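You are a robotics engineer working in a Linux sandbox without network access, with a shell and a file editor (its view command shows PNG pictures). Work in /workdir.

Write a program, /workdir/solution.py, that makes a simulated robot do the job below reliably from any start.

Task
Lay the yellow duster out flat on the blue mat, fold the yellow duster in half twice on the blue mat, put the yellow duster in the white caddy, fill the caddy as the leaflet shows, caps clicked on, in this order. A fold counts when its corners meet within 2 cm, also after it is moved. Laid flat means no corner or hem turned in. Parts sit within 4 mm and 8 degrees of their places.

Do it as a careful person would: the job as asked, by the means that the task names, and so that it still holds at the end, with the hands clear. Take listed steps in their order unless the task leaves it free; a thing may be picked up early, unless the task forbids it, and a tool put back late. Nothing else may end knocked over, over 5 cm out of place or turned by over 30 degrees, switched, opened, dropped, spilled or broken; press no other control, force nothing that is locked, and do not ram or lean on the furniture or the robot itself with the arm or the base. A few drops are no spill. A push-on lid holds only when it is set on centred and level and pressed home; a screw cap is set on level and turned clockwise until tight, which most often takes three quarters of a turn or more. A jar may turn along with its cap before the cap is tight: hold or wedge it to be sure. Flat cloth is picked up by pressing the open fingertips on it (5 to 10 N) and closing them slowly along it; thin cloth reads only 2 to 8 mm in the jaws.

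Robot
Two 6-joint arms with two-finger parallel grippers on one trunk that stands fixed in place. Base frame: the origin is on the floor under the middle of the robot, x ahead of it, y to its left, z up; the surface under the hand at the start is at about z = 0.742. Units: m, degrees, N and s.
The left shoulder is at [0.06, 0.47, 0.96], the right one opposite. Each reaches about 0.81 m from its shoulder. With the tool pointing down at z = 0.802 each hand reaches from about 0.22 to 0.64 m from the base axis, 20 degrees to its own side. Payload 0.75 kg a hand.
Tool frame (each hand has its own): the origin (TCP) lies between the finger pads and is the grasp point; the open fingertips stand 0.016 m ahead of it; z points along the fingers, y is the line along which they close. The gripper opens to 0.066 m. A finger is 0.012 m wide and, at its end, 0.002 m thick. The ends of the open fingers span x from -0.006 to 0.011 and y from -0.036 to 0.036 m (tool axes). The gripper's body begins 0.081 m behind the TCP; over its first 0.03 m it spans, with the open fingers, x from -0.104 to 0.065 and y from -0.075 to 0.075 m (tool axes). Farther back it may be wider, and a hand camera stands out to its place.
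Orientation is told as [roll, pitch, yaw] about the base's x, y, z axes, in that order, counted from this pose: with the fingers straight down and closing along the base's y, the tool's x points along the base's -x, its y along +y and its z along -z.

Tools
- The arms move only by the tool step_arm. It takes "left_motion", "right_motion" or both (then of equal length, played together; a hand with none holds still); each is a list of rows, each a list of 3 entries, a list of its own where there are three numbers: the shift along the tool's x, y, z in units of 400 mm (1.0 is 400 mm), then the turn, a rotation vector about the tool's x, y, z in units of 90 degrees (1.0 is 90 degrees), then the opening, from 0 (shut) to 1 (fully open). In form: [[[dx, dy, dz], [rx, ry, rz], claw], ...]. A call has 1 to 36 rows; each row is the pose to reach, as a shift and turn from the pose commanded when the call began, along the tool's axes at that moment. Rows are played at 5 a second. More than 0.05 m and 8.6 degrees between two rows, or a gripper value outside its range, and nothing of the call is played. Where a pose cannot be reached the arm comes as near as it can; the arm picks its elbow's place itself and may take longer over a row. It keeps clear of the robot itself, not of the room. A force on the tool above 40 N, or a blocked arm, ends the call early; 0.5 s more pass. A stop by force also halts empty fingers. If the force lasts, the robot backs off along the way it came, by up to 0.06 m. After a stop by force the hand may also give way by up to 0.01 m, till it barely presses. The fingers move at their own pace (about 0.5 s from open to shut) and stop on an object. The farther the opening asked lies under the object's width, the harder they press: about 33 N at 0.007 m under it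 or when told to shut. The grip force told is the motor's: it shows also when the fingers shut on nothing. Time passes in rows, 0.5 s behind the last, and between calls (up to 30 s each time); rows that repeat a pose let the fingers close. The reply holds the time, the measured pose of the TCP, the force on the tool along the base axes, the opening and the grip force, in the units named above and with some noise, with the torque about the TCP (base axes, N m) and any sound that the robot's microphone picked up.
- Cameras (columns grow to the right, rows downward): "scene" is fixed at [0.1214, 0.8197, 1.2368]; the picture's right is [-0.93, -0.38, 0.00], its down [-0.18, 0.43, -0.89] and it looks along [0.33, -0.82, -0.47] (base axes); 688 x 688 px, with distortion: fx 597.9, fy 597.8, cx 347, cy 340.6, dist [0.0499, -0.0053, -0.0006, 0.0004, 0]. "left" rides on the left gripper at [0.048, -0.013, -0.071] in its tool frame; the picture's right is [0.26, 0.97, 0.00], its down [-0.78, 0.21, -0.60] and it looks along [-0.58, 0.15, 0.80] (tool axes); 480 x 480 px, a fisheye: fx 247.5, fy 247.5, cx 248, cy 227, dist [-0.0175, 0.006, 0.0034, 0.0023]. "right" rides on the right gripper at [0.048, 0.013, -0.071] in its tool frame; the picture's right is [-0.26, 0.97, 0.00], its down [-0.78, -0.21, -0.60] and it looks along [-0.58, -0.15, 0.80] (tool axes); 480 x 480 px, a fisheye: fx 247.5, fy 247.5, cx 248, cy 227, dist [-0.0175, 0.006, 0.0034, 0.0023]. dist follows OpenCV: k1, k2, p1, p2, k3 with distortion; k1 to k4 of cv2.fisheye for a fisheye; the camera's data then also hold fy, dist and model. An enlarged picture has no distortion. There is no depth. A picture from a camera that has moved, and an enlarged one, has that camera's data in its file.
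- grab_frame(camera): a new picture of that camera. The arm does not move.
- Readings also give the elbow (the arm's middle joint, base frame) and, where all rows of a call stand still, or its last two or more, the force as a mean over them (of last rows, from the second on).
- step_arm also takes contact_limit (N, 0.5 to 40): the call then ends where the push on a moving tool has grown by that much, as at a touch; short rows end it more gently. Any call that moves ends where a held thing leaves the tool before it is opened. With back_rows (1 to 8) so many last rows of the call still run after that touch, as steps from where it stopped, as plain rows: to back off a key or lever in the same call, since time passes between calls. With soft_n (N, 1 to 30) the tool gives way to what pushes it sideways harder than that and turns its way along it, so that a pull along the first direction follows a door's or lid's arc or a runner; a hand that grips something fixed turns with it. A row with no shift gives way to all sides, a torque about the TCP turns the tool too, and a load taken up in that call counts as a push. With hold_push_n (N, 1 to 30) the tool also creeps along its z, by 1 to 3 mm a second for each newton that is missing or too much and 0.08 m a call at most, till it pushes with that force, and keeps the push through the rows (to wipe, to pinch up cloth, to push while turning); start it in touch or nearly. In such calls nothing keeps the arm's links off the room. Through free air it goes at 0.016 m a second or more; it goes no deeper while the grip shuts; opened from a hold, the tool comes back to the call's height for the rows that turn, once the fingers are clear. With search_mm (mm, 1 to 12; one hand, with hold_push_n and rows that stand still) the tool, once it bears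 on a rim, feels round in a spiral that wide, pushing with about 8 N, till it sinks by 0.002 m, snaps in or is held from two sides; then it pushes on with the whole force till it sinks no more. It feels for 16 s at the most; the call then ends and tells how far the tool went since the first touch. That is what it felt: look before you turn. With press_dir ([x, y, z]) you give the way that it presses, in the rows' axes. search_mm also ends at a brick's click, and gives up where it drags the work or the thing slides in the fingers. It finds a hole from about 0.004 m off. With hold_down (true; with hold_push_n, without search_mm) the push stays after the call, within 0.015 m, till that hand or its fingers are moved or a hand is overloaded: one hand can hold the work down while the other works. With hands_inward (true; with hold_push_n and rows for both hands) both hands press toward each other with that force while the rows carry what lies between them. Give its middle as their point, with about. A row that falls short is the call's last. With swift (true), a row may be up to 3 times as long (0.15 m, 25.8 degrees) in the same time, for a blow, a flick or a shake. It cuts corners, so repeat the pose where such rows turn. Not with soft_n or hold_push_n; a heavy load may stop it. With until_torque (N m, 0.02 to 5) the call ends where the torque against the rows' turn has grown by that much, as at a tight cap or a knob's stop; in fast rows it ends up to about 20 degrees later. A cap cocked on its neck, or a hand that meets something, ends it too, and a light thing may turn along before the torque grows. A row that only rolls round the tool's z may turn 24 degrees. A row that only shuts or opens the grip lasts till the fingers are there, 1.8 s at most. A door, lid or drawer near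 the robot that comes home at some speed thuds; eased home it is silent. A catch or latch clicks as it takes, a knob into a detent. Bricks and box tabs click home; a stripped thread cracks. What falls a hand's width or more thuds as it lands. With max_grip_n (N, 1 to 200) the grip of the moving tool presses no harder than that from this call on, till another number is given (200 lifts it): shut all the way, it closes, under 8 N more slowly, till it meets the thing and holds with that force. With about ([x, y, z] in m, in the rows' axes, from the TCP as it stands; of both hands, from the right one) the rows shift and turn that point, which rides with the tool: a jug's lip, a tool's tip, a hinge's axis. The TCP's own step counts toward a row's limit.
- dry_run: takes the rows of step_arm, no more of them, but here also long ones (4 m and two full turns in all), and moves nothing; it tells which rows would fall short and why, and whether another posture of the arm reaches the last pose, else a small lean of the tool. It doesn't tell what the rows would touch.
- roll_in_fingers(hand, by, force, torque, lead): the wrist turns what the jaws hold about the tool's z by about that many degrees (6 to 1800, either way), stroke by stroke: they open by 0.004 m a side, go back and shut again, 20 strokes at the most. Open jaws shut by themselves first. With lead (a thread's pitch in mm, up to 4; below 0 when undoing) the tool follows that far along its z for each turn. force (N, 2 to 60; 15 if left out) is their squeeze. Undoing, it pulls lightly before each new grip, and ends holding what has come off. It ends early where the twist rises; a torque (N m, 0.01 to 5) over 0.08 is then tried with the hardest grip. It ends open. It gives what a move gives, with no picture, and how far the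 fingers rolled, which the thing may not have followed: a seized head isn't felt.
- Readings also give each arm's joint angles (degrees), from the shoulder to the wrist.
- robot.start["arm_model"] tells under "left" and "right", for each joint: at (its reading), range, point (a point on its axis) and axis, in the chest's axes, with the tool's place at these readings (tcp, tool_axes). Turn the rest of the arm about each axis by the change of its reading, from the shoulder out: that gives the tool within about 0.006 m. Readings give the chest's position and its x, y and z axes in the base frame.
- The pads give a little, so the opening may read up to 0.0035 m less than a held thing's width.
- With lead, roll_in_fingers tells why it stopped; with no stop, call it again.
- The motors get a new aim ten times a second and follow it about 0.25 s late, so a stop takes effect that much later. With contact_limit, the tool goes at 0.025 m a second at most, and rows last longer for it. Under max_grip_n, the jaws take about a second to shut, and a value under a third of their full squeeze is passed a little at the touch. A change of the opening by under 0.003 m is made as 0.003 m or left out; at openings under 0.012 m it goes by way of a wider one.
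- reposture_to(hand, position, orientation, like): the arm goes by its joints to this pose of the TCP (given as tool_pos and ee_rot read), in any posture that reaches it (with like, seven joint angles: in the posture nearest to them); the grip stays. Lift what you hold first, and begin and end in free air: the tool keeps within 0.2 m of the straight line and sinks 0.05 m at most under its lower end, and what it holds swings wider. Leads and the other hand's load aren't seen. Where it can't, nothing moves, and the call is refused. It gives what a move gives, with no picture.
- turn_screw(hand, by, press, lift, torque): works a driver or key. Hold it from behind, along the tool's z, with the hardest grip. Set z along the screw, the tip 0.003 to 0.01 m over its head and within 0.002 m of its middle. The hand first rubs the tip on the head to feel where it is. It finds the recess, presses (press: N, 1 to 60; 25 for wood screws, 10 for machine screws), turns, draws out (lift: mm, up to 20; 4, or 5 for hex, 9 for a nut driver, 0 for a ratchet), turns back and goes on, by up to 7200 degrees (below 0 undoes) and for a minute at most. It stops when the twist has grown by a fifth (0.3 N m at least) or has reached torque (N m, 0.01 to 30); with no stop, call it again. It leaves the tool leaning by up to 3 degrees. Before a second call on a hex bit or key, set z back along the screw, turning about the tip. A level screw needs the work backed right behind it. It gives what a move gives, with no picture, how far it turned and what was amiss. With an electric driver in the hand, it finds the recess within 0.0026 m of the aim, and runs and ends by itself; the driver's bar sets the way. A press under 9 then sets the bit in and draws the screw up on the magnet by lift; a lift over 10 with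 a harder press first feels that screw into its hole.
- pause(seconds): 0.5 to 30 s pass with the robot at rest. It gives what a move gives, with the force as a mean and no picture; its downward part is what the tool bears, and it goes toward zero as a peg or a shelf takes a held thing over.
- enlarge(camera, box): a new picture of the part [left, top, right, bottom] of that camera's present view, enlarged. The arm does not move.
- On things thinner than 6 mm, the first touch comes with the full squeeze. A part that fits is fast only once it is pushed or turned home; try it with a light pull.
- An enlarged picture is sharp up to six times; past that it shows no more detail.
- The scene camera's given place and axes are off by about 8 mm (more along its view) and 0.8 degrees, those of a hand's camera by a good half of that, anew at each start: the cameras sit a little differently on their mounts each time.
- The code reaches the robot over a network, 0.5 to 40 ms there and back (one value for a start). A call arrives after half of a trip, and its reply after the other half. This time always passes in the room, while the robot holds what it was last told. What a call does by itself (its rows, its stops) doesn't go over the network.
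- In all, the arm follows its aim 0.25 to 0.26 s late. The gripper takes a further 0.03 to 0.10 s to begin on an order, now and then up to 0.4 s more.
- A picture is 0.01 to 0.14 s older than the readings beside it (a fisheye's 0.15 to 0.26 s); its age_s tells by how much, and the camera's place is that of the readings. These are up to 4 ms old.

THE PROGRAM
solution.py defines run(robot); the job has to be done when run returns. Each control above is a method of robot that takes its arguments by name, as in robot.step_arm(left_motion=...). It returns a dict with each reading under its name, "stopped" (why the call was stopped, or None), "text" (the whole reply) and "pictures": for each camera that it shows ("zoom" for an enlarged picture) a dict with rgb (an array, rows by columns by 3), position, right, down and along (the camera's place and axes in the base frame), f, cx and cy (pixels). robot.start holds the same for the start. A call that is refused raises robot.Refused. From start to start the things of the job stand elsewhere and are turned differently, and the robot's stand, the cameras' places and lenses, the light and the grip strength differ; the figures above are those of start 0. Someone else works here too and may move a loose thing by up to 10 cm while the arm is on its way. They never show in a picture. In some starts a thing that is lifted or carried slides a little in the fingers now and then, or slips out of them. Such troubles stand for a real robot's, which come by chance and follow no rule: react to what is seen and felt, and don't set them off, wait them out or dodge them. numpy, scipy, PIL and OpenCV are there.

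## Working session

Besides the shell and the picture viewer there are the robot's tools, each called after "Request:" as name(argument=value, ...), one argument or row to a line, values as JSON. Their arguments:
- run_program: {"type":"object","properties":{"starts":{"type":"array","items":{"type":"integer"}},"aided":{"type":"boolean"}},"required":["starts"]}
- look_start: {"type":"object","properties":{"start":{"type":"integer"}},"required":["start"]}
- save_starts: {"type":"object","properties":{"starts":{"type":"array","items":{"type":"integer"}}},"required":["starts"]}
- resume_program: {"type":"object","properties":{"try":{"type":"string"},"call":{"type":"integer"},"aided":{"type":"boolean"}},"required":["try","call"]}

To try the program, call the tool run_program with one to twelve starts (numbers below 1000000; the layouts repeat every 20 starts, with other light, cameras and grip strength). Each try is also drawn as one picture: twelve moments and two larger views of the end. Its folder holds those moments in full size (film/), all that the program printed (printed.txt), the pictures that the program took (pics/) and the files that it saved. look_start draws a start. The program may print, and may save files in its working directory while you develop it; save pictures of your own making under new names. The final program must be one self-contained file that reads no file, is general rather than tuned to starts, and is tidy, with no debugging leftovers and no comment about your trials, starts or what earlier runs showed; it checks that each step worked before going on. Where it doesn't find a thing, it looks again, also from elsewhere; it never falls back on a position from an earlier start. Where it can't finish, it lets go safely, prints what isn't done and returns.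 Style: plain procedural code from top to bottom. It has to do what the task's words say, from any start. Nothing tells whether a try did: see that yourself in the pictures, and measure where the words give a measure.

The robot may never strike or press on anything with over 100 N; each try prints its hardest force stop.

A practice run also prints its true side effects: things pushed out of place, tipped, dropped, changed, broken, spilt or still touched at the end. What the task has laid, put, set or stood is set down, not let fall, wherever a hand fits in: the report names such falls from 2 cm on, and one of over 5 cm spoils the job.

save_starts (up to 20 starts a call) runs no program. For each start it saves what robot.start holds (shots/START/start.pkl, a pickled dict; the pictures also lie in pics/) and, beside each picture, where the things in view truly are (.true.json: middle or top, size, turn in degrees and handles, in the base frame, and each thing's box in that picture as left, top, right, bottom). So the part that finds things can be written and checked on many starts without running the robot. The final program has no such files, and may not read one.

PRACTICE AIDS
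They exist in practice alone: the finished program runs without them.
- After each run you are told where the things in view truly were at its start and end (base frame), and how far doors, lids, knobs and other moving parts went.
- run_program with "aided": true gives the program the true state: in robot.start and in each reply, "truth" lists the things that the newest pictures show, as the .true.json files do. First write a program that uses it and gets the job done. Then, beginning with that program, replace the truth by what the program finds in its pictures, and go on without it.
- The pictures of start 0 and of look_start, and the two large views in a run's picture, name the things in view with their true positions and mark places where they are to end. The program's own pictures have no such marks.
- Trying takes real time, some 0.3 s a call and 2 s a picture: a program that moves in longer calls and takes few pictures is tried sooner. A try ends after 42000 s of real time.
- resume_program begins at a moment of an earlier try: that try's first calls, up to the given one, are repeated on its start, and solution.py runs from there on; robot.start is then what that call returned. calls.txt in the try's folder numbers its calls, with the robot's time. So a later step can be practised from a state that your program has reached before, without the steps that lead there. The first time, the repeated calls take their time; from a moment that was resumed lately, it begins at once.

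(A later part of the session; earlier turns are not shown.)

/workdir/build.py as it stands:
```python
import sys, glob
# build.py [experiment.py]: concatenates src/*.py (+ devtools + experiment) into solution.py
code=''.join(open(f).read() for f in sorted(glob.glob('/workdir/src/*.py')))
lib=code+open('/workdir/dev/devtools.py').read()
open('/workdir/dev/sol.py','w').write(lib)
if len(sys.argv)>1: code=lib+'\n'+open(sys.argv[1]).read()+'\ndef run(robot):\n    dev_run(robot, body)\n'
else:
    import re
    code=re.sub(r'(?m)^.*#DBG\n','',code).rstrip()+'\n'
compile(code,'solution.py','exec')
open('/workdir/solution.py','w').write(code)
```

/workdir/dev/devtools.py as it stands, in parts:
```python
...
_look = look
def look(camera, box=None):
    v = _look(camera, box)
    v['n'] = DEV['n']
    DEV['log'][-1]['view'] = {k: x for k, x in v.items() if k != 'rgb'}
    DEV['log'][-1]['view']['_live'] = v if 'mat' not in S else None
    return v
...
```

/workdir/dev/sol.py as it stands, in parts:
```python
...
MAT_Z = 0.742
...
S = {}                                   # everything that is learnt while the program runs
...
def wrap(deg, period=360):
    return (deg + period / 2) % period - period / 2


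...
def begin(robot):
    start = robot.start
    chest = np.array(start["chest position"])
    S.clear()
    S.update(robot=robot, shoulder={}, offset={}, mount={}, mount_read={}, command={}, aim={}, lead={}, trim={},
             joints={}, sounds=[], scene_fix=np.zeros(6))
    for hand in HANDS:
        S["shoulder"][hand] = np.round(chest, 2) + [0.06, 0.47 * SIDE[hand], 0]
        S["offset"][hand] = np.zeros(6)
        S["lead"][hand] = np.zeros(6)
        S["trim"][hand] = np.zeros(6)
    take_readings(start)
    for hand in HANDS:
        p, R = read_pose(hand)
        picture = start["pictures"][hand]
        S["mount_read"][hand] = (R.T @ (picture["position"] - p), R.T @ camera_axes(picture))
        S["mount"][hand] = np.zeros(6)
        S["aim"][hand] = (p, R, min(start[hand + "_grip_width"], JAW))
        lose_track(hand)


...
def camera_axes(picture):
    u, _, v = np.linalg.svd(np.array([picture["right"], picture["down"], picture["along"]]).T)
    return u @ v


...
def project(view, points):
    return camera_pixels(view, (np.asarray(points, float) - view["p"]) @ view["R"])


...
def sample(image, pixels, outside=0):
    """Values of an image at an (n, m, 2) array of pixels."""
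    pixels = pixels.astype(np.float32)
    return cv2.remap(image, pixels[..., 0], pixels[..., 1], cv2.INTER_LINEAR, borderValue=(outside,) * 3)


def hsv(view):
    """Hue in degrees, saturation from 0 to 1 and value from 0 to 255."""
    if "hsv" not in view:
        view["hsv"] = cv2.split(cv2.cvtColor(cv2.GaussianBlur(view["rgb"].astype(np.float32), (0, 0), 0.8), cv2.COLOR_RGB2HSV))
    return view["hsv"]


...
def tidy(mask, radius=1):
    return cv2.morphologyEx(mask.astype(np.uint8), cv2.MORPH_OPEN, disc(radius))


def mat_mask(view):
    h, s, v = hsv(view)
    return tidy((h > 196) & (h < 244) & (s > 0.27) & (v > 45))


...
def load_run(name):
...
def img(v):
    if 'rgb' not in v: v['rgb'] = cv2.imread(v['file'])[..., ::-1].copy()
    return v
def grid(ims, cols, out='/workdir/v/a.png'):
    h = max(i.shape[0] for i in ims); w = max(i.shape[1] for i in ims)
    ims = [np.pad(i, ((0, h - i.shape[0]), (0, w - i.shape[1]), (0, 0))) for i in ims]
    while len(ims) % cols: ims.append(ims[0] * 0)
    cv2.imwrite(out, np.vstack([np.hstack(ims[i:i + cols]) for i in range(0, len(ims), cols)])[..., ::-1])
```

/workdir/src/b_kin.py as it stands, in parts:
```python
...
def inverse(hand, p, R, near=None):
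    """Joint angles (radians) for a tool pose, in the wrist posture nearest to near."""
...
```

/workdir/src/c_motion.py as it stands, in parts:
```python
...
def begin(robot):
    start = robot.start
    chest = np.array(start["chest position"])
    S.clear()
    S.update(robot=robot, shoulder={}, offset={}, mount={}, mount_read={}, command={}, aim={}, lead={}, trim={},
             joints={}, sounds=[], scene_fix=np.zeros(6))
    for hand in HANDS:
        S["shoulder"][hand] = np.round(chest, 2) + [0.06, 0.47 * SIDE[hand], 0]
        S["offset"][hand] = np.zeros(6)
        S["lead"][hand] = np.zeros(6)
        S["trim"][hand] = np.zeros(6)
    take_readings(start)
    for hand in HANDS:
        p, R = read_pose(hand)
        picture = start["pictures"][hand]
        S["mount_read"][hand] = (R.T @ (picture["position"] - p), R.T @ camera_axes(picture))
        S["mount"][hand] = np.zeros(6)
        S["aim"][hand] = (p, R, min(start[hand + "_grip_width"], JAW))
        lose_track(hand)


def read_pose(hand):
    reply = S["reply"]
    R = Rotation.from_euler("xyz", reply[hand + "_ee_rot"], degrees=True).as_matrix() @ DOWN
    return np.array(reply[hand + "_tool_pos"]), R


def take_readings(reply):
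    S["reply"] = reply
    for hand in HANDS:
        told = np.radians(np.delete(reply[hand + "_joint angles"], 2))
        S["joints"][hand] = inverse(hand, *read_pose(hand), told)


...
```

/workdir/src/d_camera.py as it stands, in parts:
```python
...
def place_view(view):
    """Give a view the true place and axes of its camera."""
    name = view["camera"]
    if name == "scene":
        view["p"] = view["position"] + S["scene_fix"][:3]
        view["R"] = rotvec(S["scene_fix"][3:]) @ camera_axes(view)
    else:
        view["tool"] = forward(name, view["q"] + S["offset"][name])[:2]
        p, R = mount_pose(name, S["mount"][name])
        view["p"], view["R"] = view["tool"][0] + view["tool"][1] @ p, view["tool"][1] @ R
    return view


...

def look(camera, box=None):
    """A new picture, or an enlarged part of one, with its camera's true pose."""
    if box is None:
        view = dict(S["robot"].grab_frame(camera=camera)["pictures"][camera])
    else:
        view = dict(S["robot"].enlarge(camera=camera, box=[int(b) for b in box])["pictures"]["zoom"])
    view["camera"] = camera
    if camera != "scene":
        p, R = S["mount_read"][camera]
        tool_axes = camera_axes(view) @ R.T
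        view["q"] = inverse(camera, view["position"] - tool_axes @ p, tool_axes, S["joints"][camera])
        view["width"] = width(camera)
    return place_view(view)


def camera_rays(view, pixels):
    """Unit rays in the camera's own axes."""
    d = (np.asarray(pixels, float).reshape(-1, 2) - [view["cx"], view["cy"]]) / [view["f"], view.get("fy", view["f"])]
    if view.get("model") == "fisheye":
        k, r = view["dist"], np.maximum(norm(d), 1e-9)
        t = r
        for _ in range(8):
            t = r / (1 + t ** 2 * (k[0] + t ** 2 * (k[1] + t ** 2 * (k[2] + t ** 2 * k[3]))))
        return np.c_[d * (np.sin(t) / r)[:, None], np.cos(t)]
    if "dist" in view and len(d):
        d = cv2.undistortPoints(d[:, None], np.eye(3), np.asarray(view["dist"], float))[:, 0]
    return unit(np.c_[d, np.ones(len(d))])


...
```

```bash
cd /workdir && cat runs/005_start9/dbg.txt; cat runs/005_start9/calls.txt | tail -30; cat runs/005_start9/printed.txt | tail; python3 -c "
import json,glob
for f in glob.glob('shots/0/*.json')+glob.glob('shots/0/pics/*scene*.true.json'):
    print(f); print(open(f).read()[:3500])
"
```

```text
[24 19s] CHECKPOINT cal 24
[24 19s] mat [ 0.5109 -0.0001 -0.8091] [0.516, 0.01, 0.742]
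[29 27s] pressed ('left', array([ 2.1, -1.7,  1.4]), [-0.1, -0.7, 1.8])
[30 35s] pinched ('left', 0.0107, 22.6)
[33 40s] hang open 0.16 top 1.134 [[0.65, 0.15, 1.056], [0.657, 0.074, 0.893], [0.569, 0.106, 1.041], [0.638, 0.18, 0.997]]
[33 40s] w 0.0104 [0.6116 0.099  1.1031]
[40 54s] survey open 0.26 top 0.821 [[0.415, -0.064, 0.764], [0.549, -0.056, 0.743], [0.315, -0.071, 0.743], [0.376, 0.004, 0.743]]
[40 54s] CHECKPOINT first 40
[44 61s] pressed ('left', array([-1.8,  4.1, -7.9]), [-7.0, 7.8, 4.5])
[45 64s] pinched ('left', 0.0019, 23.8)
[49 71s] hang open 0.15 top 1.194 [[0.575, 0.167, 0.958], [0.661, 0.18, 1.162], [0.655, 0.149, 0.89], [0.662, 0.052, 0.808]]
[49 71s] w 0.0019 [0.6417 0.1394 1.1878]
[56 81s] survey open 0.46 top 0.778 [[0.428, 0.011, 0.746], [0.321, -0.122, 0.772], [0.569, 0.004, 0.746], [0.609, 0.026, 0.745]]
[56 81s] CHECKPOINT second 56
[56 81s] wall 598
27 24.6 s step_arm
28 25.8 s step_arm
29 27.1 s step_arm
30 35.1 s step_arm
31 40.0 s step_arm
32 40.1 s grab_frame
33 40.1 s grab_frame
34 44.4 s step_arm
35 49.9 s step_arm
36 51.2 s step_arm
37 53.8 s step_arm
38 53.8 s grab_frame
39 53.8 s grab_frame
40 53.8 s grab_frame
41 56.0 s step_arm
42 58.1 s step_arm
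43 59.3 s step_arm
44 61.3 s step_arm
45 64.3 s step_arm
46 66.4 s step_arm
47 71.4 s step_arm
48 71.4 s grab_frame
49 71.4 s grab_frame
50 76.4 s step_arm
51 77.3 s step_arm
52 78.7 s step_arm
53 81.4 s step_arm
54 81.4 s grab_frame
55 81.4 s grab_frame
56 81.5 s grab_frame
shots/0/pics/000_scene.true.json
{"time_s": 0.0, "things": [{"name": "yellow duster", "centre": [0.327, 0.369, 0.758], "corners": [[0.435, 0.328, 0.741], [0.406, 0.43, 0.759], [0.258, 0.451, 0.763], [0.257, 0.298, 0.748]], "top_z": 0.805, "own_corners": [[0.385, 0.414, 0.741], [0.435, 0.328, 0.741], [0.224, 0.361, 0.745], [0.305, 0.459, 0.746]], "lies_open": 0.26, "box": [234, 460, 421, 588]}, {"name": "blue mat", "top": [0.466, 0.01, 0.742], "size": [0.426, 0.436], "yaw": -90.0}, {"name": "white caddy", "top": [0.419, -0.325, 0.745], "size": [0.204, 0.204], "yaw": -90.0}, {"name": "screen mist bottle", "centre": [0.575, 0.375, 0.79], "size": [0.032, 0.032, 0.101], "yaw": 123.0, "tilt": 0, "foot_top_z": [0.74, 0.841], "box": [118, 402, 156, 481]}, {"name": "swab tube", "centre": [0.727, 0.25, 0.781], "size": [0.026, 0.026, 0.082], "yaw": -96.0, "tilt": 0, "foot_top_z": [0.74, 0.822], "box": [94, 345, 123, 401]}, {"name": "lens brush", "centre": [0.638, 0.394, 0.783], "size": [0.022, 0.022, 0.086], "yaw": -24.0, "tilt": 0, "foot_top_z": [0.74, 0.826], "box": [67, 410, 99, 474]}, {"name": "air blower", "centre": [0.509, 0.355, 0.797], "size": [0.044, 0.044, 0.115], "yaw": -179.0, "tilt": 0, "foot_top_z": [0.74, 0.855], "box": [172, 396, 215, 486]}, {"name": "bottle cap", "centre": [0.666, 0.273, 0.755], "size": [0.027, 0.027, 0.03], "yaw": -170.0, "tilt": 0, "foot_top_z": [0.74, 0.769], "box": [124, 390, 147, 416]}, {"name": "tube cap", "centre": [0.523, 0.292, 0.747], "size": [0.027, 0.027, 0.015], "yaw":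 -34.0, "tilt": 0, "foot_top_z": [0.74, 0.755], "box": [208, 428, 226, 449]}, {"name": "white caddy", "centre": [0.456, -0.325, 0.755], "size": [0.216, 0.29, 0.03], "yaw": -90.0, "tilt": 0, "foot_top_z": [0.74, 0.77], "box": [319, 248, 481, 312]}]}
```

View /workdir/runs/005_start9/film.png

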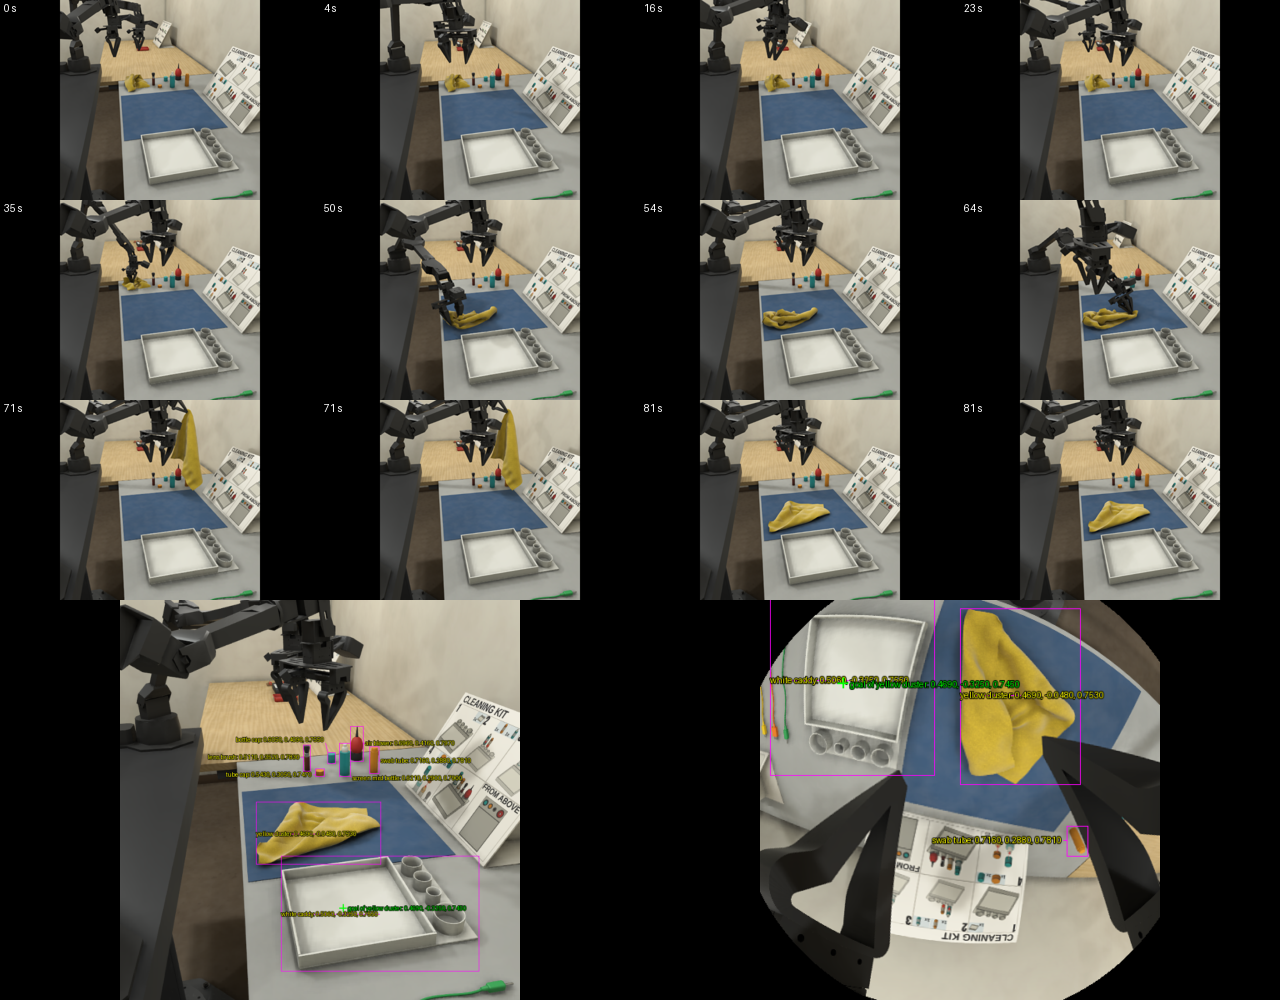

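```bash
cd /workdir && cat > dev/t1.py <<'E'
import sys; sys.path.insert(0,'/workdir/dev')
from sol import *
ims=[]
for r in ['005_start0','005_start2','005_start4','005_start9']:
    log,vs=load_run(r)
    for v in vs[-3:-1]:
        img(v); m=S['mat']
        xs=m[0]+np.arange(0.26,-0.26,-0.00125); ys=m[1]+np.arange(0.26,-0.26,-0.00125)
        P=np.stack([*np.meshgrid(xs,ys,indexing='ij'),np.full((len(xs),len(ys)),MAT_Z)],-1)
        ims.append(sample(v['rgb'],project(v,P)))
grid(ims,4)
E
python3 dev/t1.py
```

```text
(no output)
```

View /workdir/v/a.png

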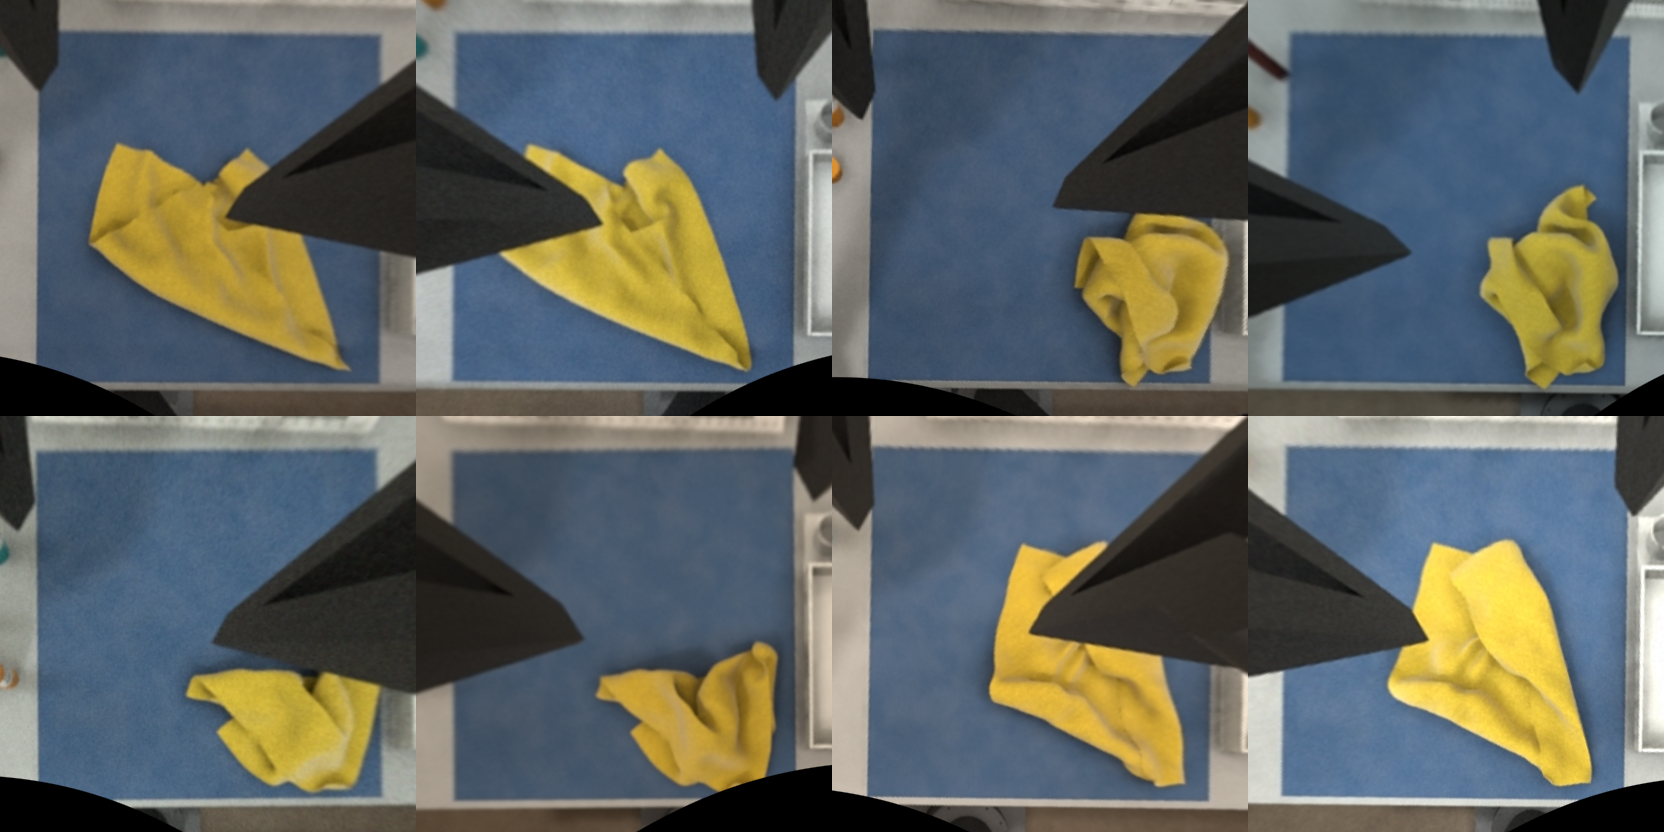

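```bash
cd /workdir && cat > dev/t2.py <<'E'
import sys; sys.path.insert(0,'/workdir/dev')
from sol import *
import glob
tiles=[]
for s in range(20):
    T={}
    for f in glob.glob(f'shots/{s}/pics/*.true.json'):
        for t in json.load(open(f))['things']:
            T[t['name']+('2' if t['name']=='white caddy' and 'centre' in t else '')]=t
    st=pickle.load(open(f'shots/{s}/start.pkl','rb'))
    m=T['blue mat']['top']
    im=np.full((220,330,3),255,np.uint8)
    def px(p): return (int((0.62-p[1])*300),int((0.88-p[0])*300))
    cv2.rectangle(im,px([m[0]+.218,m[1]+.213]),px([m[0]-.218,m[1]-.213]),(90,120,200),1)
    d=T['yellow duster']; cv2.fillPoly(im,[np.array([px(c) for c in d['corners']])],(240,220,90))
    for c in d['own_corners']: cv2.circle(im,px(c),2,(0,0,0) if c[2]<0.752 else (255,0,255),-1)
    for n,col in [('screen mist bottle',(0,140,140)),('swab tube',(255,130,0)),('lens brush',(90,0,30)),('air blower',(220,0,0)),('bottle cap',(0,220,220)),('tube cap',(255,190,120))]:
        if n in T: cv2.circle(im,px(T[n]['centre']),int(T[n]['size'][0]*150),col,-1)
    c=T['white caddy2']['centre']; cv2.rectangle(im,px([c[0]+.145,c[1]+.108]),px([c[0]-.145,c[1]-.108]),(150,150,150),1)
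    cv2.putText(im,f'{s}: {m[0]} {m[1]}',(5,15),0,0.45,(0,0,0),1); cv2.line(im,px([.88,0]),px([.15,0]),(200,200,200),1)
    cv2.rectangle(im,(0,0),(329,219),(0,0,0),1)
    tiles.append(im)
    print(s,m[:2],'caddy',np.round(np.subtract(c,m)[:2],3),T['white caddy2']['yaw'],'scene',np.round(st['pictures']['scene']['position'],2))
grid(tiles,4)
E
python3 dev/t2.py
```

```text
0 [0.466, 0.01] caddy [-0.01  -0.335] -90.0 scene [0.12 0.82 1.24]
1 [0.566, 0.11] caddy [-0.01  -0.335] -90.0 scene [0.34 1.02 1.13]
2 [0.466, 0.11] caddy [-0.01  -0.335] -90.0 scene [0.26 0.98 1.14]
3 [0.566, -0.04] caddy [-0.01  -0.335] -90.0 scene [ 0.19 -0.9   1.13]Traceback (most recent call last):
  File "/workdir/dev/t2.py", line 19, in <module>
    c=T['white caddy2']['centre']; cv2.rectangle(im,px([c[0]+.145,c[1]+.108]),px([c[0]-.145,c[1]-.108]),(150,150,150),1)
      ~^^^^^^^^^^^^^^^^
KeyError: 'white caddy2'
```

View /workdir/v/a.png

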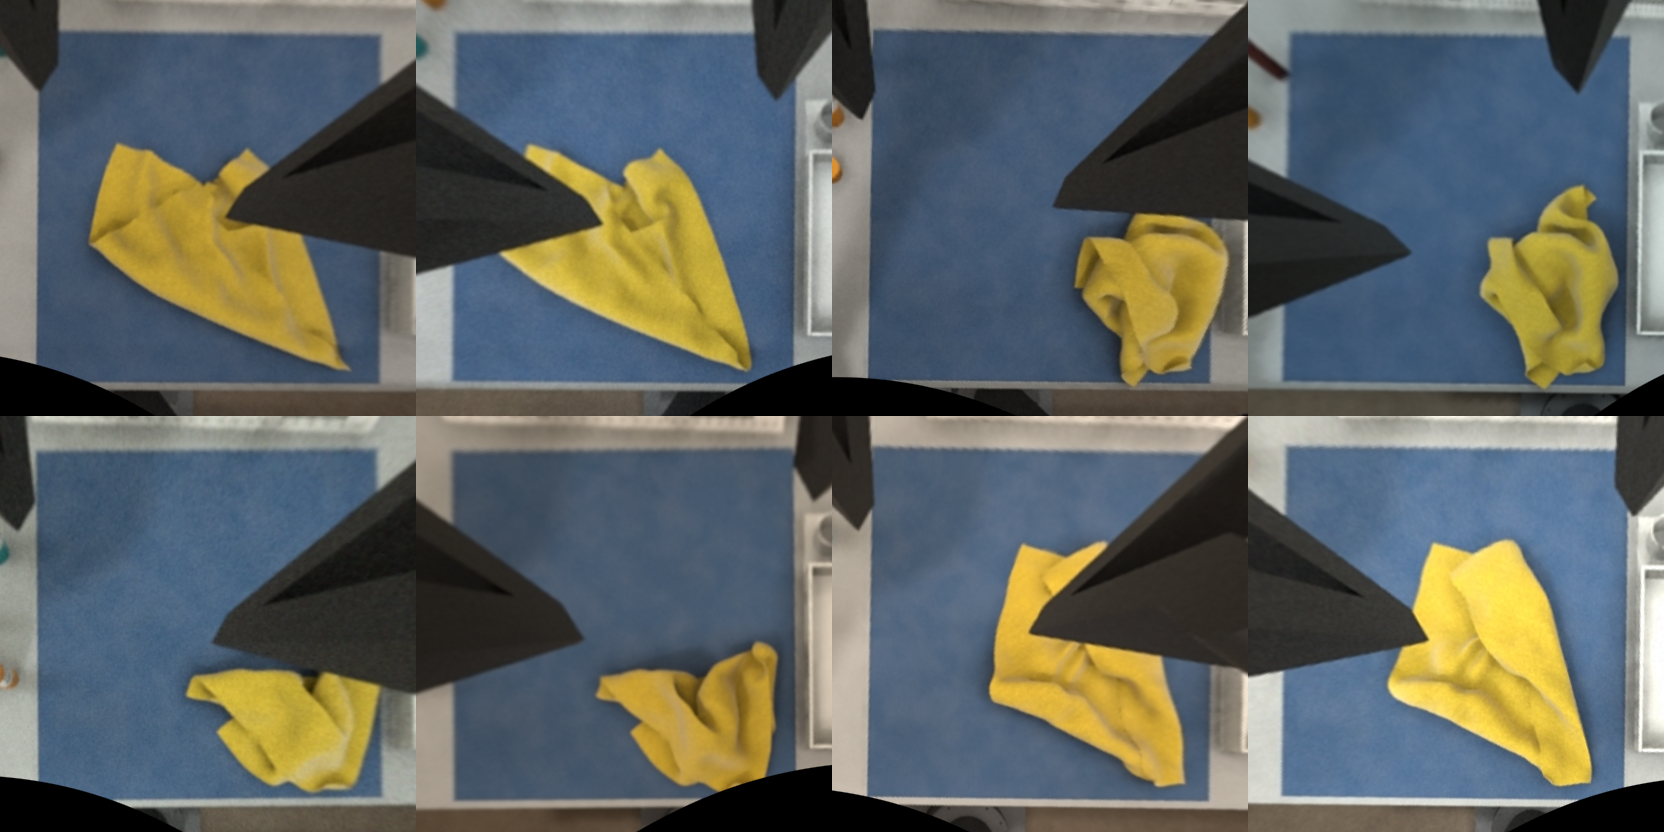

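```bash
cd /workdir && sed -i "s/c=T\['white caddy2'\]\['centre'\];/c=T['white caddy2']['centre'] if 'white caddy2' in T else [m[0]-.01,m[1]-.335,0];/; s/,T\['white caddy2'\]\['yaw'\]//" dev/t2.py && python3 dev/t2.py
```

```text
0 [0.466, 0.01] caddy [-0.01  -0.335] scene [0.12 0.82 1.24]
1 [0.566, 0.11] caddy [-0.01  -0.335] scene [0.34 1.02 1.13]
2 [0.466, 0.11] caddy [-0.01  -0.335] scene [0.26 0.98 1.14]
3 [0.566, -0.04] caddy [-0.01  -0.335] scene [ 0.19 -0.9   1.13]
4 [0.516, 0.01] caddy [-0.01  -0.335] scene [-0.03  1.1   1.36]
5 [0.466, 0.11] caddy [-0.01  -0.335] scene [0.06 0.96 1.18]
6 [0.516, -0.04] caddy [-0.01  -0.335] scene [ 0.16 -0.86  1.24]
7 [0.466, 0.01] caddy [-0.01  -0.335] scene [0.09 1.2  1.29]
8 [0.466, -0.09] caddy [-0.01  -0.335] scene [ 0.06 -0.9   1.2 ]
9 [0.516, 0.01] caddy [-0.01  -0.335] scene [ 0.32 -0.86  1.22]
10 [0.466, 0.01] caddy [-0.01  -0.335] scene [ 0.14 -0.86  1.07]
11 [0.466, 0.01] caddy [-0.01  -0.335] scene [0.31 0.9  1.21]
12 [0.466, 0.11] caddy [-0.01  -0.335] scene [-0.01  1.27  1.25]
13 [0.466, 0.01] caddy [-0.01  -0.335] scene [0.06 0.89 1.07]
14 [0.466, -0.09] caddy [-0.01  -0.335] scene [ 0.2  -0.94  1.17]
15 [0.466, 0.01] caddy [-0.01  -0.335] scene [-0.05  0.77  1.17]
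16 [0.466, 0.01] caddy [-0.01  -0.335] scene [0.01 1.5  1.27]
17 [0.516, -0.04] caddy [-0.01  -0.335] scene [-0.22  1.43  1.4 ]
18 [0.516, 0.06] caddy [-0.01  -0.335] scene [ 0.36 -0.81  1.29]
19 [0.516, 0.01] caddy [-0.01  -0.335] scene [0.25 0.91 1.12]
```

View /workdir/v/a.png

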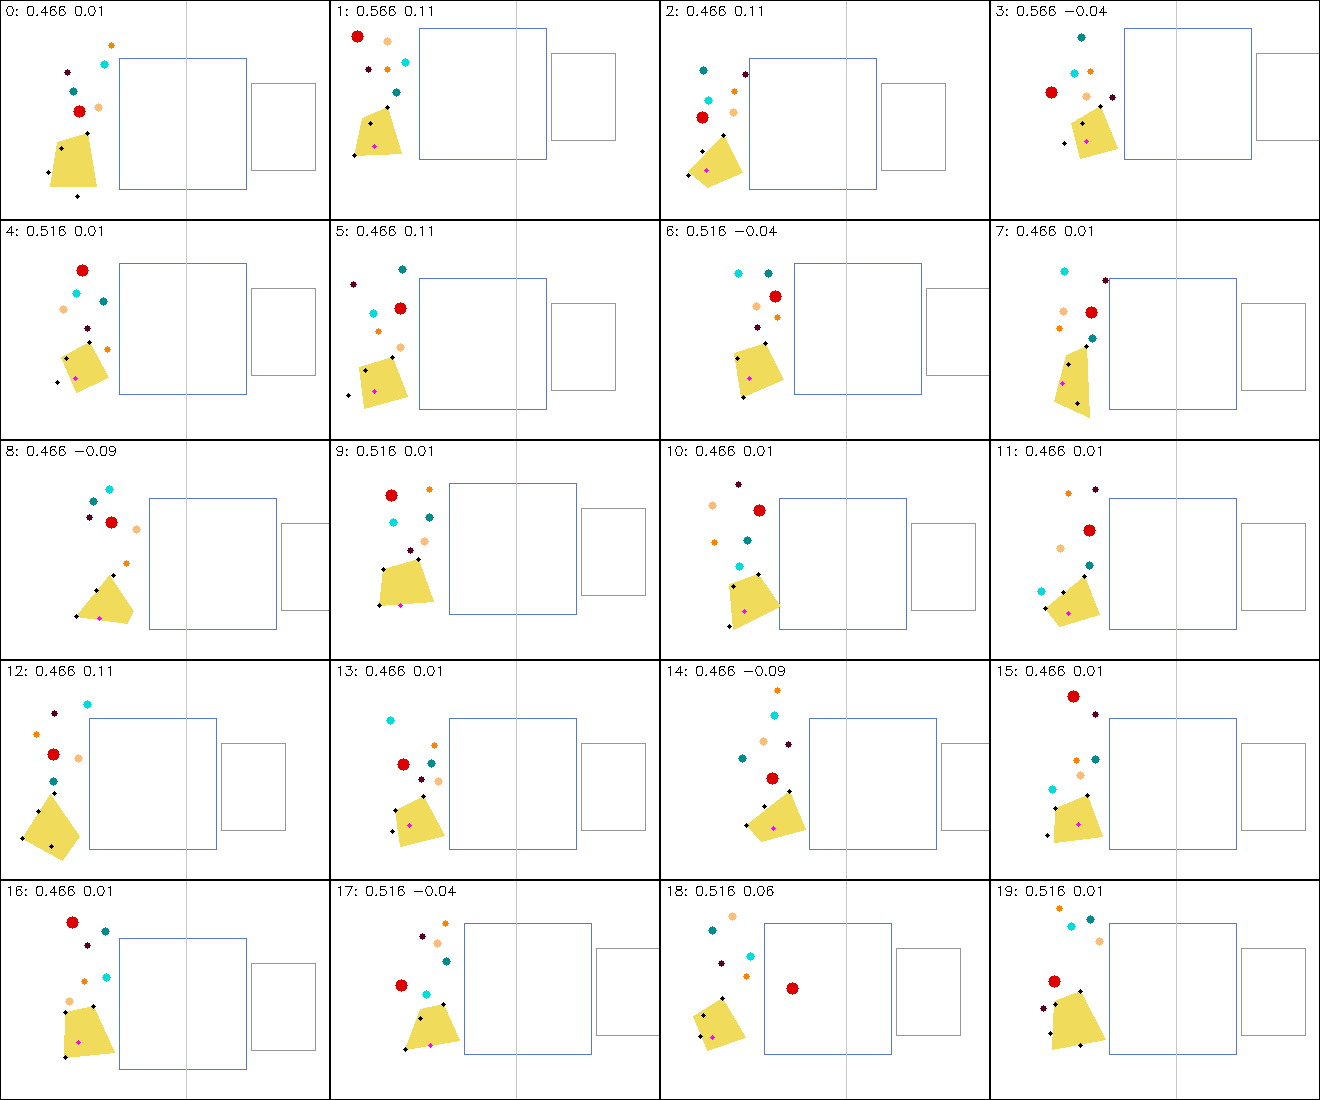

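```bash
cd /workdir && cat > dev/t3.py <<'E'
import sys; sys.path.insert(0,'/workdir/dev')
from sol import *
ims=[]
for s,m in [(9,(.516,.01)),(18,(.516,.06)),(4,(.516,.01)),(10,(.466,.01))]:
    st=pickle.load(open(f'shots/{s}/start.pkl','rb')); v=dict(st['pictures']['scene']); v['p']=np.array(v['position']); v['R']=camera_axes(v)
    im=np.ascontiguousarray(v['rgb'])
    def line(a,b,c): cv2.polylines(im,[project(v,np.linspace(a,b,20)).astype(np.int32)],False,c,1)
    for x,c in [(0.12,(255,0,0)),(0.16,(0,255,0)),(0.2,(0,255,255))]:
        line([x,-.55,.87],[x,.55,.87],c)
    line([m[0]+.218,m[1]-.213,.742],[m[0]+.218,m[1]+.213,.742],(255,0,255))
    line([m[0]+.23,m[1]-.2,.742],[m[0]+.36,m[1]-.2,.95],(255,0,255)); line([m[0]+.23,m[1]+.2,.742],[m[0]+.36,m[1]+.2,.95],(255,0,255))
    ims.append(im)
grid(ims,2)
E
python3 dev/t3.py
```

```text
(no output)
```

View /workdir/v/a.png

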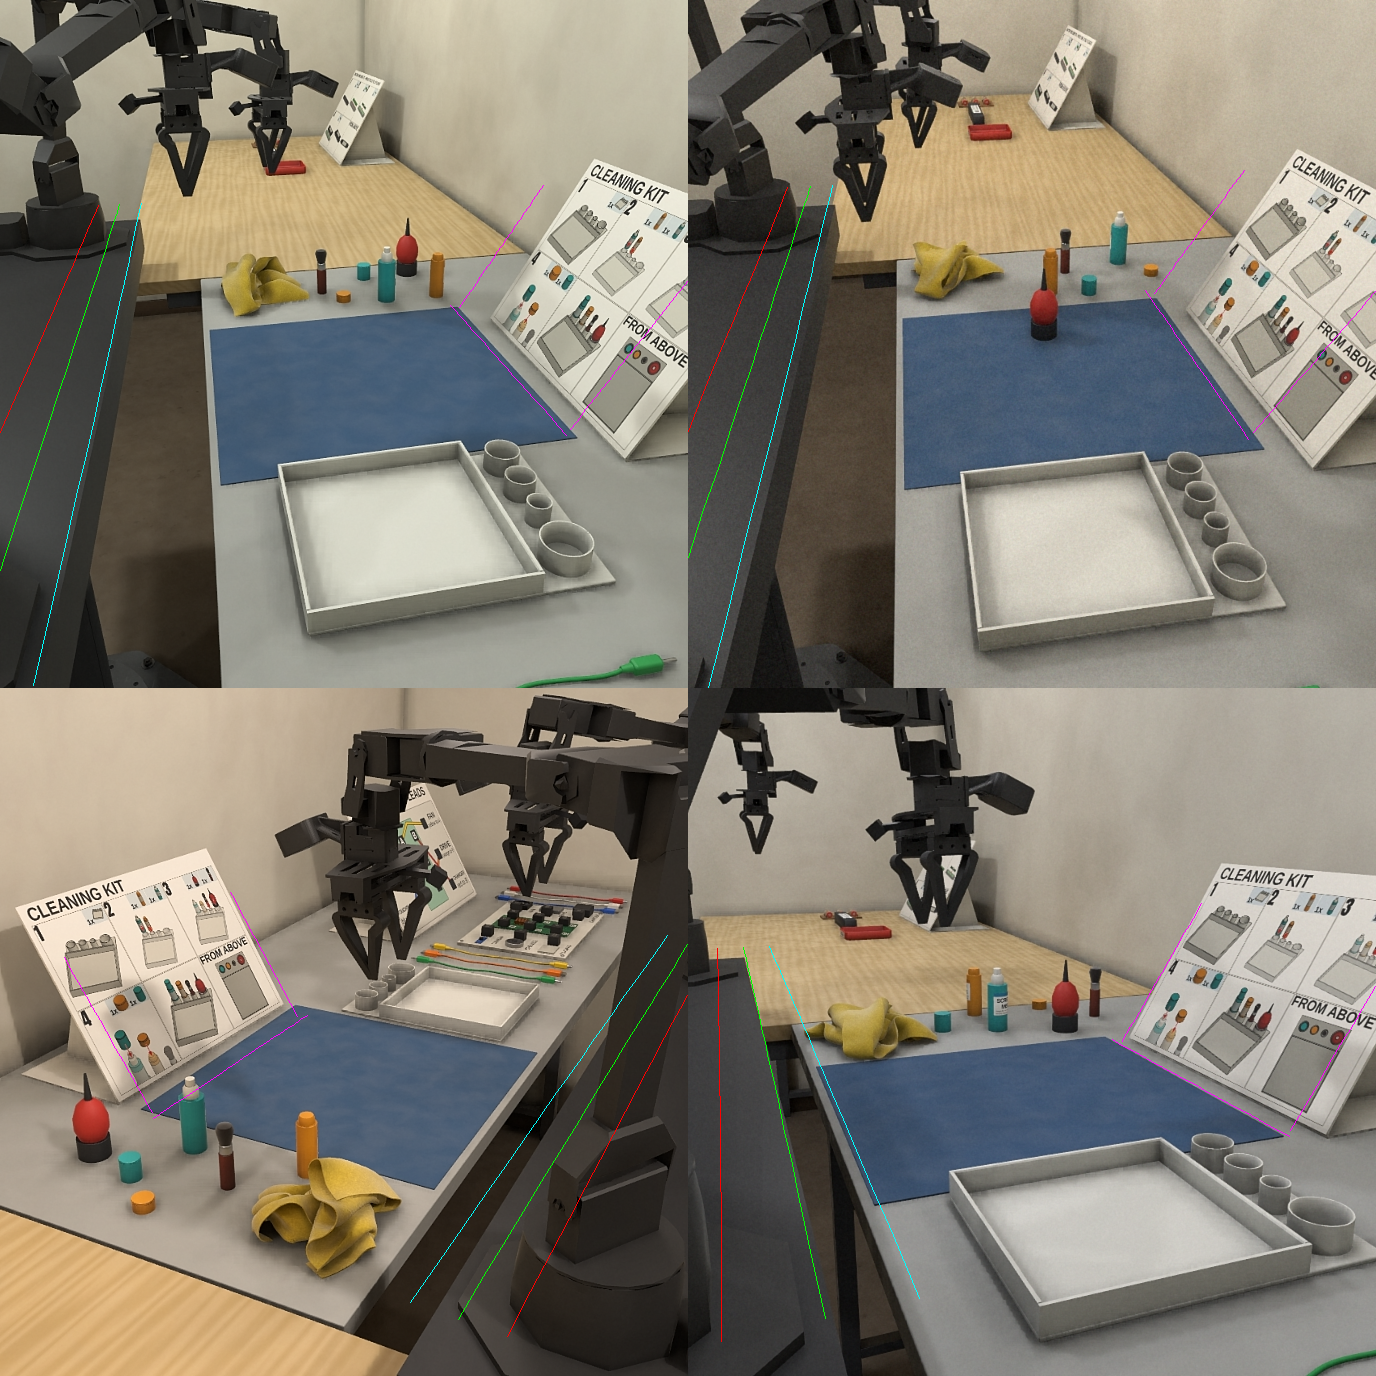

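```bash
cd /workdir
python3 - <<'E'
import re
p='/workdir/src/d_camera.py'; s=open(p).read()
s=s.replace('''        view["p"], view["R"] = view["tool"][0] + view["tool"][1] @ p, view["tool"][1] @ R
''','''        view["p"], view["R"] = view["tool"][0] + view["tool"][1] @ p, view["tool"][1] @ R @ view["aimed"]
''')
s=s[:s.index('def look(')]+'''def look(camera, around=None):
    """A new picture with its camera's true pose; with points given, the part that shows them, enlarged."""
    robot = S["robot"]
    if around is None:
        reply = robot.grab_frame(camera=camera)
    else:
        whole = place_view(dict(S["lens"][camera], camera=camera, aimed=np.eye(3), q=S["joints"].get(camera)))
        size = whole["rgb"].shape[0]
        pixels = np.clip(project(whole, around), 0, size)
        side = np.clip(np.ptp(pixels, axis=0).max(), size / 6, size)
        corner = np.clip((pixels.min(0) + pixels.max(0) - side) / 2, 0, size - side)
        reply = robot.enlarge(camera=camera, box=[int(b) for b in np.r_[corner, corner + side]])
    view = dict(reply["pictures"][camera if around is None else "zoom"], camera=camera)
    take_readings(reply)
    if camera != "scene":
        p, R = S["mount_read"][camera]
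        tool_axes = camera_axes(view) @ R.T if around is None else read_pose(camera)[1]
        view["q"] = inverse(camera, view["position"] - tool_axes @ p, tool_axes, S["joints"][camera])
        view["aimed"] = (tool_axes @ R).T @ camera_axes(view)
    return place_view(view)


'''+s[s.index('def camera_rays'):]
open(p,'w').write(s)
p='/workdir/src/c_motion.py'; s=open(p).read()
s=s.replace('joints={}, sounds=[], scene_fix=np.zeros(6))','joints={}, lens=start["pictures"], scene_fix=np.zeros(6), parts={})')
open(p,'w').write(s)
E
grep -l enlarge runs/*/calls.txt; python3 -c "
import pickle
log,st=pickle.load(open('/workdir/runs/005_start9/log.pkl','rb'))
e=[e for e in log if e['call']=='grab_frame'][-1]
print([k for k in e]); print(e['text'][:600])
e=[e for e in log if e['call']=='reposture_to'][-1]; print(e['t'],e['text'][:300])
"; ls runs/002_start0/pics | head -50
```

```text
runs/002_start0/calls.txt
['stopped', 'text', 'taken', 'truth', 'n', 'call', 'kw', 'aim', 'command', 'view']
taken
1.5 t: 1.5
left_tool_pos: [0.4247, 0.3117, 1.0004]
left_ee_rot: [0.5, 1.2, -0.1]
left_force: [-1.0, 0.7, -1.0]
left_ft_torque: [0.09, 0.03, 0.05]
left_grip_width: 0.0659
left_grip_force: 0.1
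left_joint angles: [23.5, 9.0, 0.0, 90.0, 0.0, 82.3, 23.3]
left_elbow: [0.1571, 0.4279, 1.2471]
right_tool_pos: [
000_left.json
000_left.png
000_right.json
000_right.png
000_scene.json
000_scene.png
001_zoom.json
001_zoom.png
002_zoom.json
002_zoom.png
003_zoom.json
003_zoom.png
004_zoom.json
004_zoom.png
005_zoom.json
005_zoom.png
006_zoom.json
006_zoom.png
007_zoom.json
007_zoom.png
008_zoom.json
008_zoom.png
010_left.json
010_left.png
011_zoom.json
011_zoom.png
```

```bash
cd /workdir && cat runs/002_start0/pics/001_zoom.json; echo; cat runs/002_start0/pics/011_zoom.json; echo; cat runs/002_start0/pics/010_left.json; echo; grep -n enlarge runs/002_start0/solution.py; python3 -c "
import cv2
for f in ['001_zoom','011_zoom']: print(cv2.imread('/workdir/runs/002_start0/pics/%s.png'%f).shape)"; cat runs/002_start0/printed.txt | head -c 1500
```

```text
{"position": [0.1214, 0.8197, 1.2368], "right": [-0.9264, -0.3765, 0.0], "down": [-0.1753, 0.4313, -0.885], "along": [0.3332, -0.8199, -0.4656], "f": 1723.9, "cx": 849.0, "cy": 603.0, "age_s": 0.088}
{"position": [0.2858, 0.24, 1.1069], "right": [-0.2546, 0.967, 0.0115], "down": [0.7827, 0.199, 0.5898], "along": [0.568, 0.1591, -0.8075], "f": 735.1, "cx": 215.8, "cy": 246.8, "age_s": 0.188}
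{"position": [0.2858, 0.24, 1.107], "right": [-0.2546, 0.967, 0.0116], "down": [0.7827, 0.199, 0.5898], "along": [0.568, 0.1591, -0.8075], "f": 247.5, "cx": 248.0, "cy": 227.0, "fy": 247.5, "dist": [-0.0175, 0.006, 0.0034, 0.0023], "model": "fisheye", "age_s": 0.168}
9:        r=robot.enlarge(camera='scene',box=box)
18:    r=robot.enlarge(camera='left',box=[180,150,330,300])
(688, 688, 3)
(480, 480, 3)
/workdir/runs/002_start0 3.13.15 (main, Aug  5 2026, 12:25:43) [GCC 15.3.0]
['Refused', '_answer', '_n', 'start']
dict_keys(['stopped', 'text', 't', 'left_tool_pos', 'left_ee_rot', 'left_force', 'left_ft_torque', 'left_grip_width', 'left_grip_force', 'left_joint angles', 'left_elbow', 'right_tool_pos', 'right_ee_rot', 'right_force', 'right_ft_torque', 'right_grip_width', 'right_grip_force', 'right_joint angles', 'right_elbow', 'chest position', 'chest axes', 'truth', 'pictures', 'arm_model'])
[{'name': 'yellow duster', 'centre': [0.327, 0.369, 0.758], 'corners': [[0.435, 0.328, 0.741], [0.406, 0.43, 0.759], [0.258, 0.451, 0.763], [0.257, 0.298, 0.748]], 'top_z': 0.805, 'own_corners': [[0.385, 0.414, 0.741], [0.435, 0.328, 0.741], [0.224, 0.361, 0.745], [0.305, 0.459, 0.746]], 'lies_open': 0.26}, {'name': 'blue mat', 'top': [0.466, 0.01, 0.742], 'size': [0.426, 0.436], 'yaw': -90.0}, {'name': 'white caddy', 'top': [0.419, -0.325, 0.745], 'size': [0.204, 0.204], 'yaw': -90.0}, {'name': 'screen mist bottle', 'centre': [0.575, 0.375, 0.79], 'size': [0.032, 0.032, 0.101], 'yaw': 123.0, 'tilt': 0, 'foot_top_z': [0.74, 0.841]}, {'name': 'swab tube', 'centre': [0.727, 0.25, 0.781], 'size': [0.026, 0.026, 0.082], 'yaw': -96.0, 'tilt': 0, 'foot_top_z': [0.74, 0.822]}, {'name': 'lens brush', 'centre': [0.638, 0.394, 0.783], 'size': [0.022, 0.022, 0.086], 'yaw': -24.0, 'tilt': 0, 'foot_top_z':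 [0.74, 0.826]}, {'name': 'air blower', 'centre': [0.509, 0.355, 0.797], 'size': [0.044, 0.044, 
```

```bash
cd /workdir && python3 - <<'E'
p='/workdir/src/d_camera.py'; s=open(p).read()
s=s.replace(' @ R @ view["aimed"]',' @ R').replace('aimed=np.eye(3), ','').replace('    take_readings(reply)\n','')
s=s.replace(''' if around is None else read_pose(camera)[1]''','').replace('''        view["aimed"] = (tool_axes @ R).T @ camera_axes(view)
''','')
open(p,'w').write(s)
p='/workdir/dev/devtools.py'; s=open(p).read()
s=s.replace('def look(camera, box=None):\n    v = _look(camera, box)','def look(camera, around=None):\n    v = _look(camera, around)')
open(p,'w').write(s)
E
cat > dev/t4.py <<'E'
import sys; sys.path.insert(0,'/workdir/dev')
from sol import *
import glob
# colour statistics of cloth / table / wood / parts over the start pictures
rows={}
for s in range(20):
    st=pickle.load(open(f'shots/{s}/start.pkl','rb'))
    for cam in ['scene','left','right']:
        v=dict(st['pictures'][cam]); h,sa,va=hsv(v)
        for t in json.load(open(f'shots/{s}/pics/000_{cam}.true.json'))['things']:
            if 'box' not in t or t['name'].startswith('white'): continue
            l,tp,r,b=[max(0,int(x)) for x in t['box']]
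            H,SA,V=h[tp:b,l:r],sa[tp:b,l:r],va[tp:b,l:r]
            rng={'yellow duster':(38,75),'swab tube':(15,42),'tube cap':(15,42),'screen mist bottle':(150,200),'bottle cap':(150,200),'air blower':(-25,15),'lens brush':(-25,18)}[t['name']]
            Hw=wrap(H) if rng[0]<0 else H
            m=tidy((Hw>rng[0])&(Hw<rng[1])&(SA>(0.55 if rng[0]>0 else 0.4)),2)>0
            if m.sum()>30: rows.setdefault(t['name'],[]).append(np.r_[np.percentile(Hw[m],[3,50,97]),np.percentile(SA[m],[5,50]),np.percentile(V[m],[3,50])])
        m=mat_mask(v)>0
        if m.sum()>2000:
            rows.setdefault('mat',[]).append(np.r_[np.percentile(h[m],[3,50,97]),np.percentile(sa[m],[5,50]),np.percentile(va[m],[3,50])])
        m=tidy((h>25)&(h<46)&(sa>0.28)&(sa<0.58)&(va>120),4)>0
        if m.sum()>3000: rows.setdefault('wood',[]).append(np.r_[np.percentile(h[m],[3,50,97]),np.percentile(sa[m],[50,99]),np.percentile(va[m],[3,50])])
np.set_printoptions(precision=2)
for k,r in rows.items():
    r=np.array(r); print(k,len(r)); print('  min',r.min(0)); print('  med',np.median(r,0)); print('  max',r.max(0))
E
python3 build.py; python3 dev/t4.py
```

```text
Traceback (most recent call last):
  File "/workdir/dev/t4.py", line 16, in <module>
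    m=tidy((Hw>rng[0])&(Hw<rng[1])&(SA>(0.55 if rng[0]>0 else 0.4)),2)>0
      ~~~~^^^^^^^^^^^^^^^^^^^^^^^^^^^^^^^^^^^^^^^^^^^^^^^^^^^^^^^^^^^^
  File "/workdir/dev/sol.py", line 473, in tidy
    return cv2.morphologyEx(mask.astype(np.uint8), cv2.MORPH_OPEN, disc(radius))
           ~~~~~~~~~~~~~~~~^^^^^^^^^^^^^^^^^^^^^^^^^^^^^^^^^^^^^^^^^^^^^^^^^^^^^
cv2.error: OpenCV(4.12.0) /io/opencv/modules/imgproc/src/morph.dispatch.cpp:1178: error: (-215:Assertion failed) !_src.empty() in function 'morphologyEx'
```

```bash
cd /workdir && sed -i 's/            Hw=wrap(H)/            if H.size<30: continue\n            Hw=wrap(H)/' dev/t4.py && python3 dev/t4.py
```

```text
yellow duster 57
  min [ 38.42  40.78  41.65   0.56   0.63  13.77 118.41]
  med [ 42.24  45.76  46.88   0.58   0.68  83.22 165.07]
  max [ 47.73  51.62  53.46   0.63   0.77 163.56 241.83]
screen mist bottle 35
  min [165.49 167.29 170.39   0.56   0.58  53.85  84.17]
  med [172.91 175.92 180.65   0.57   0.63  82.9  105.07]
  max [182.92 184.18 196.25   0.6    0.69 125.63 141.42]
swab tube 38
  min [ 22.7   28.1   29.73   0.56   0.65  44.67 110.28]
  med [ 29.77  31.64  33.57   0.59   0.78 104.97 145.02]
  max [ 32.76  35.66  39.86   0.65   0.84 147.28 193.27]
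lens brush 32
  min [ 0.61  1.99 10.97  0.41  0.5  35.53 46.52]
  med [ 9.44 11.74 15.47  0.44  0.58 50.7  65.15]
  max [ 14.12  15.26  17.52   0.55   0.68  89.06 141.39]
air blower 43
  min [-6.97  1.85  2.9   0.44  0.59 18.9  93.4 ]
  med [  2.85   4.25   7.93   0.48   0.73  64.08 141.  ]
  max [  5.1    7.02  13.47   0.62   0.78  98.78 191.93]
bottle cap 36
  min [166.25 169.3  171.1    0.56   0.59  48.14  72.25]
  med [174.88 176.43 177.59   0.57   0.62  78.61 105.27]
  max [183.47 185.07 186.87   0.6    0.69 164.52 185.88]
tube cap 37
  min [19.31 29.94 30.95  0.57  0.64 49.73 97.96]
  med [ 30.11  32.27  33.45   0.59   0.74  97.66 175.17]
  max [ 33.31  36.03  39.18   0.63   0.79 130.36 233.94]
mat 55
  min [205.58 208.08 210.71   0.28   0.31  83.98  97.37]
  med [211.68 212.78 214.35   0.35   0.39 105.2  121.19]
  max [214.86 216.44 218.21   0.46   0.5  144.01 171.47]
wood 39
  min [ 28.7   31.26  32.08   0.3    0.33 129.8  174.01]
  med [ 35.73  37.1   38.58   0.38   0.44 150.63 198.97]
  max [ 42.13  43.13  44.18   0.46   0.53 195.96 244.15]
```

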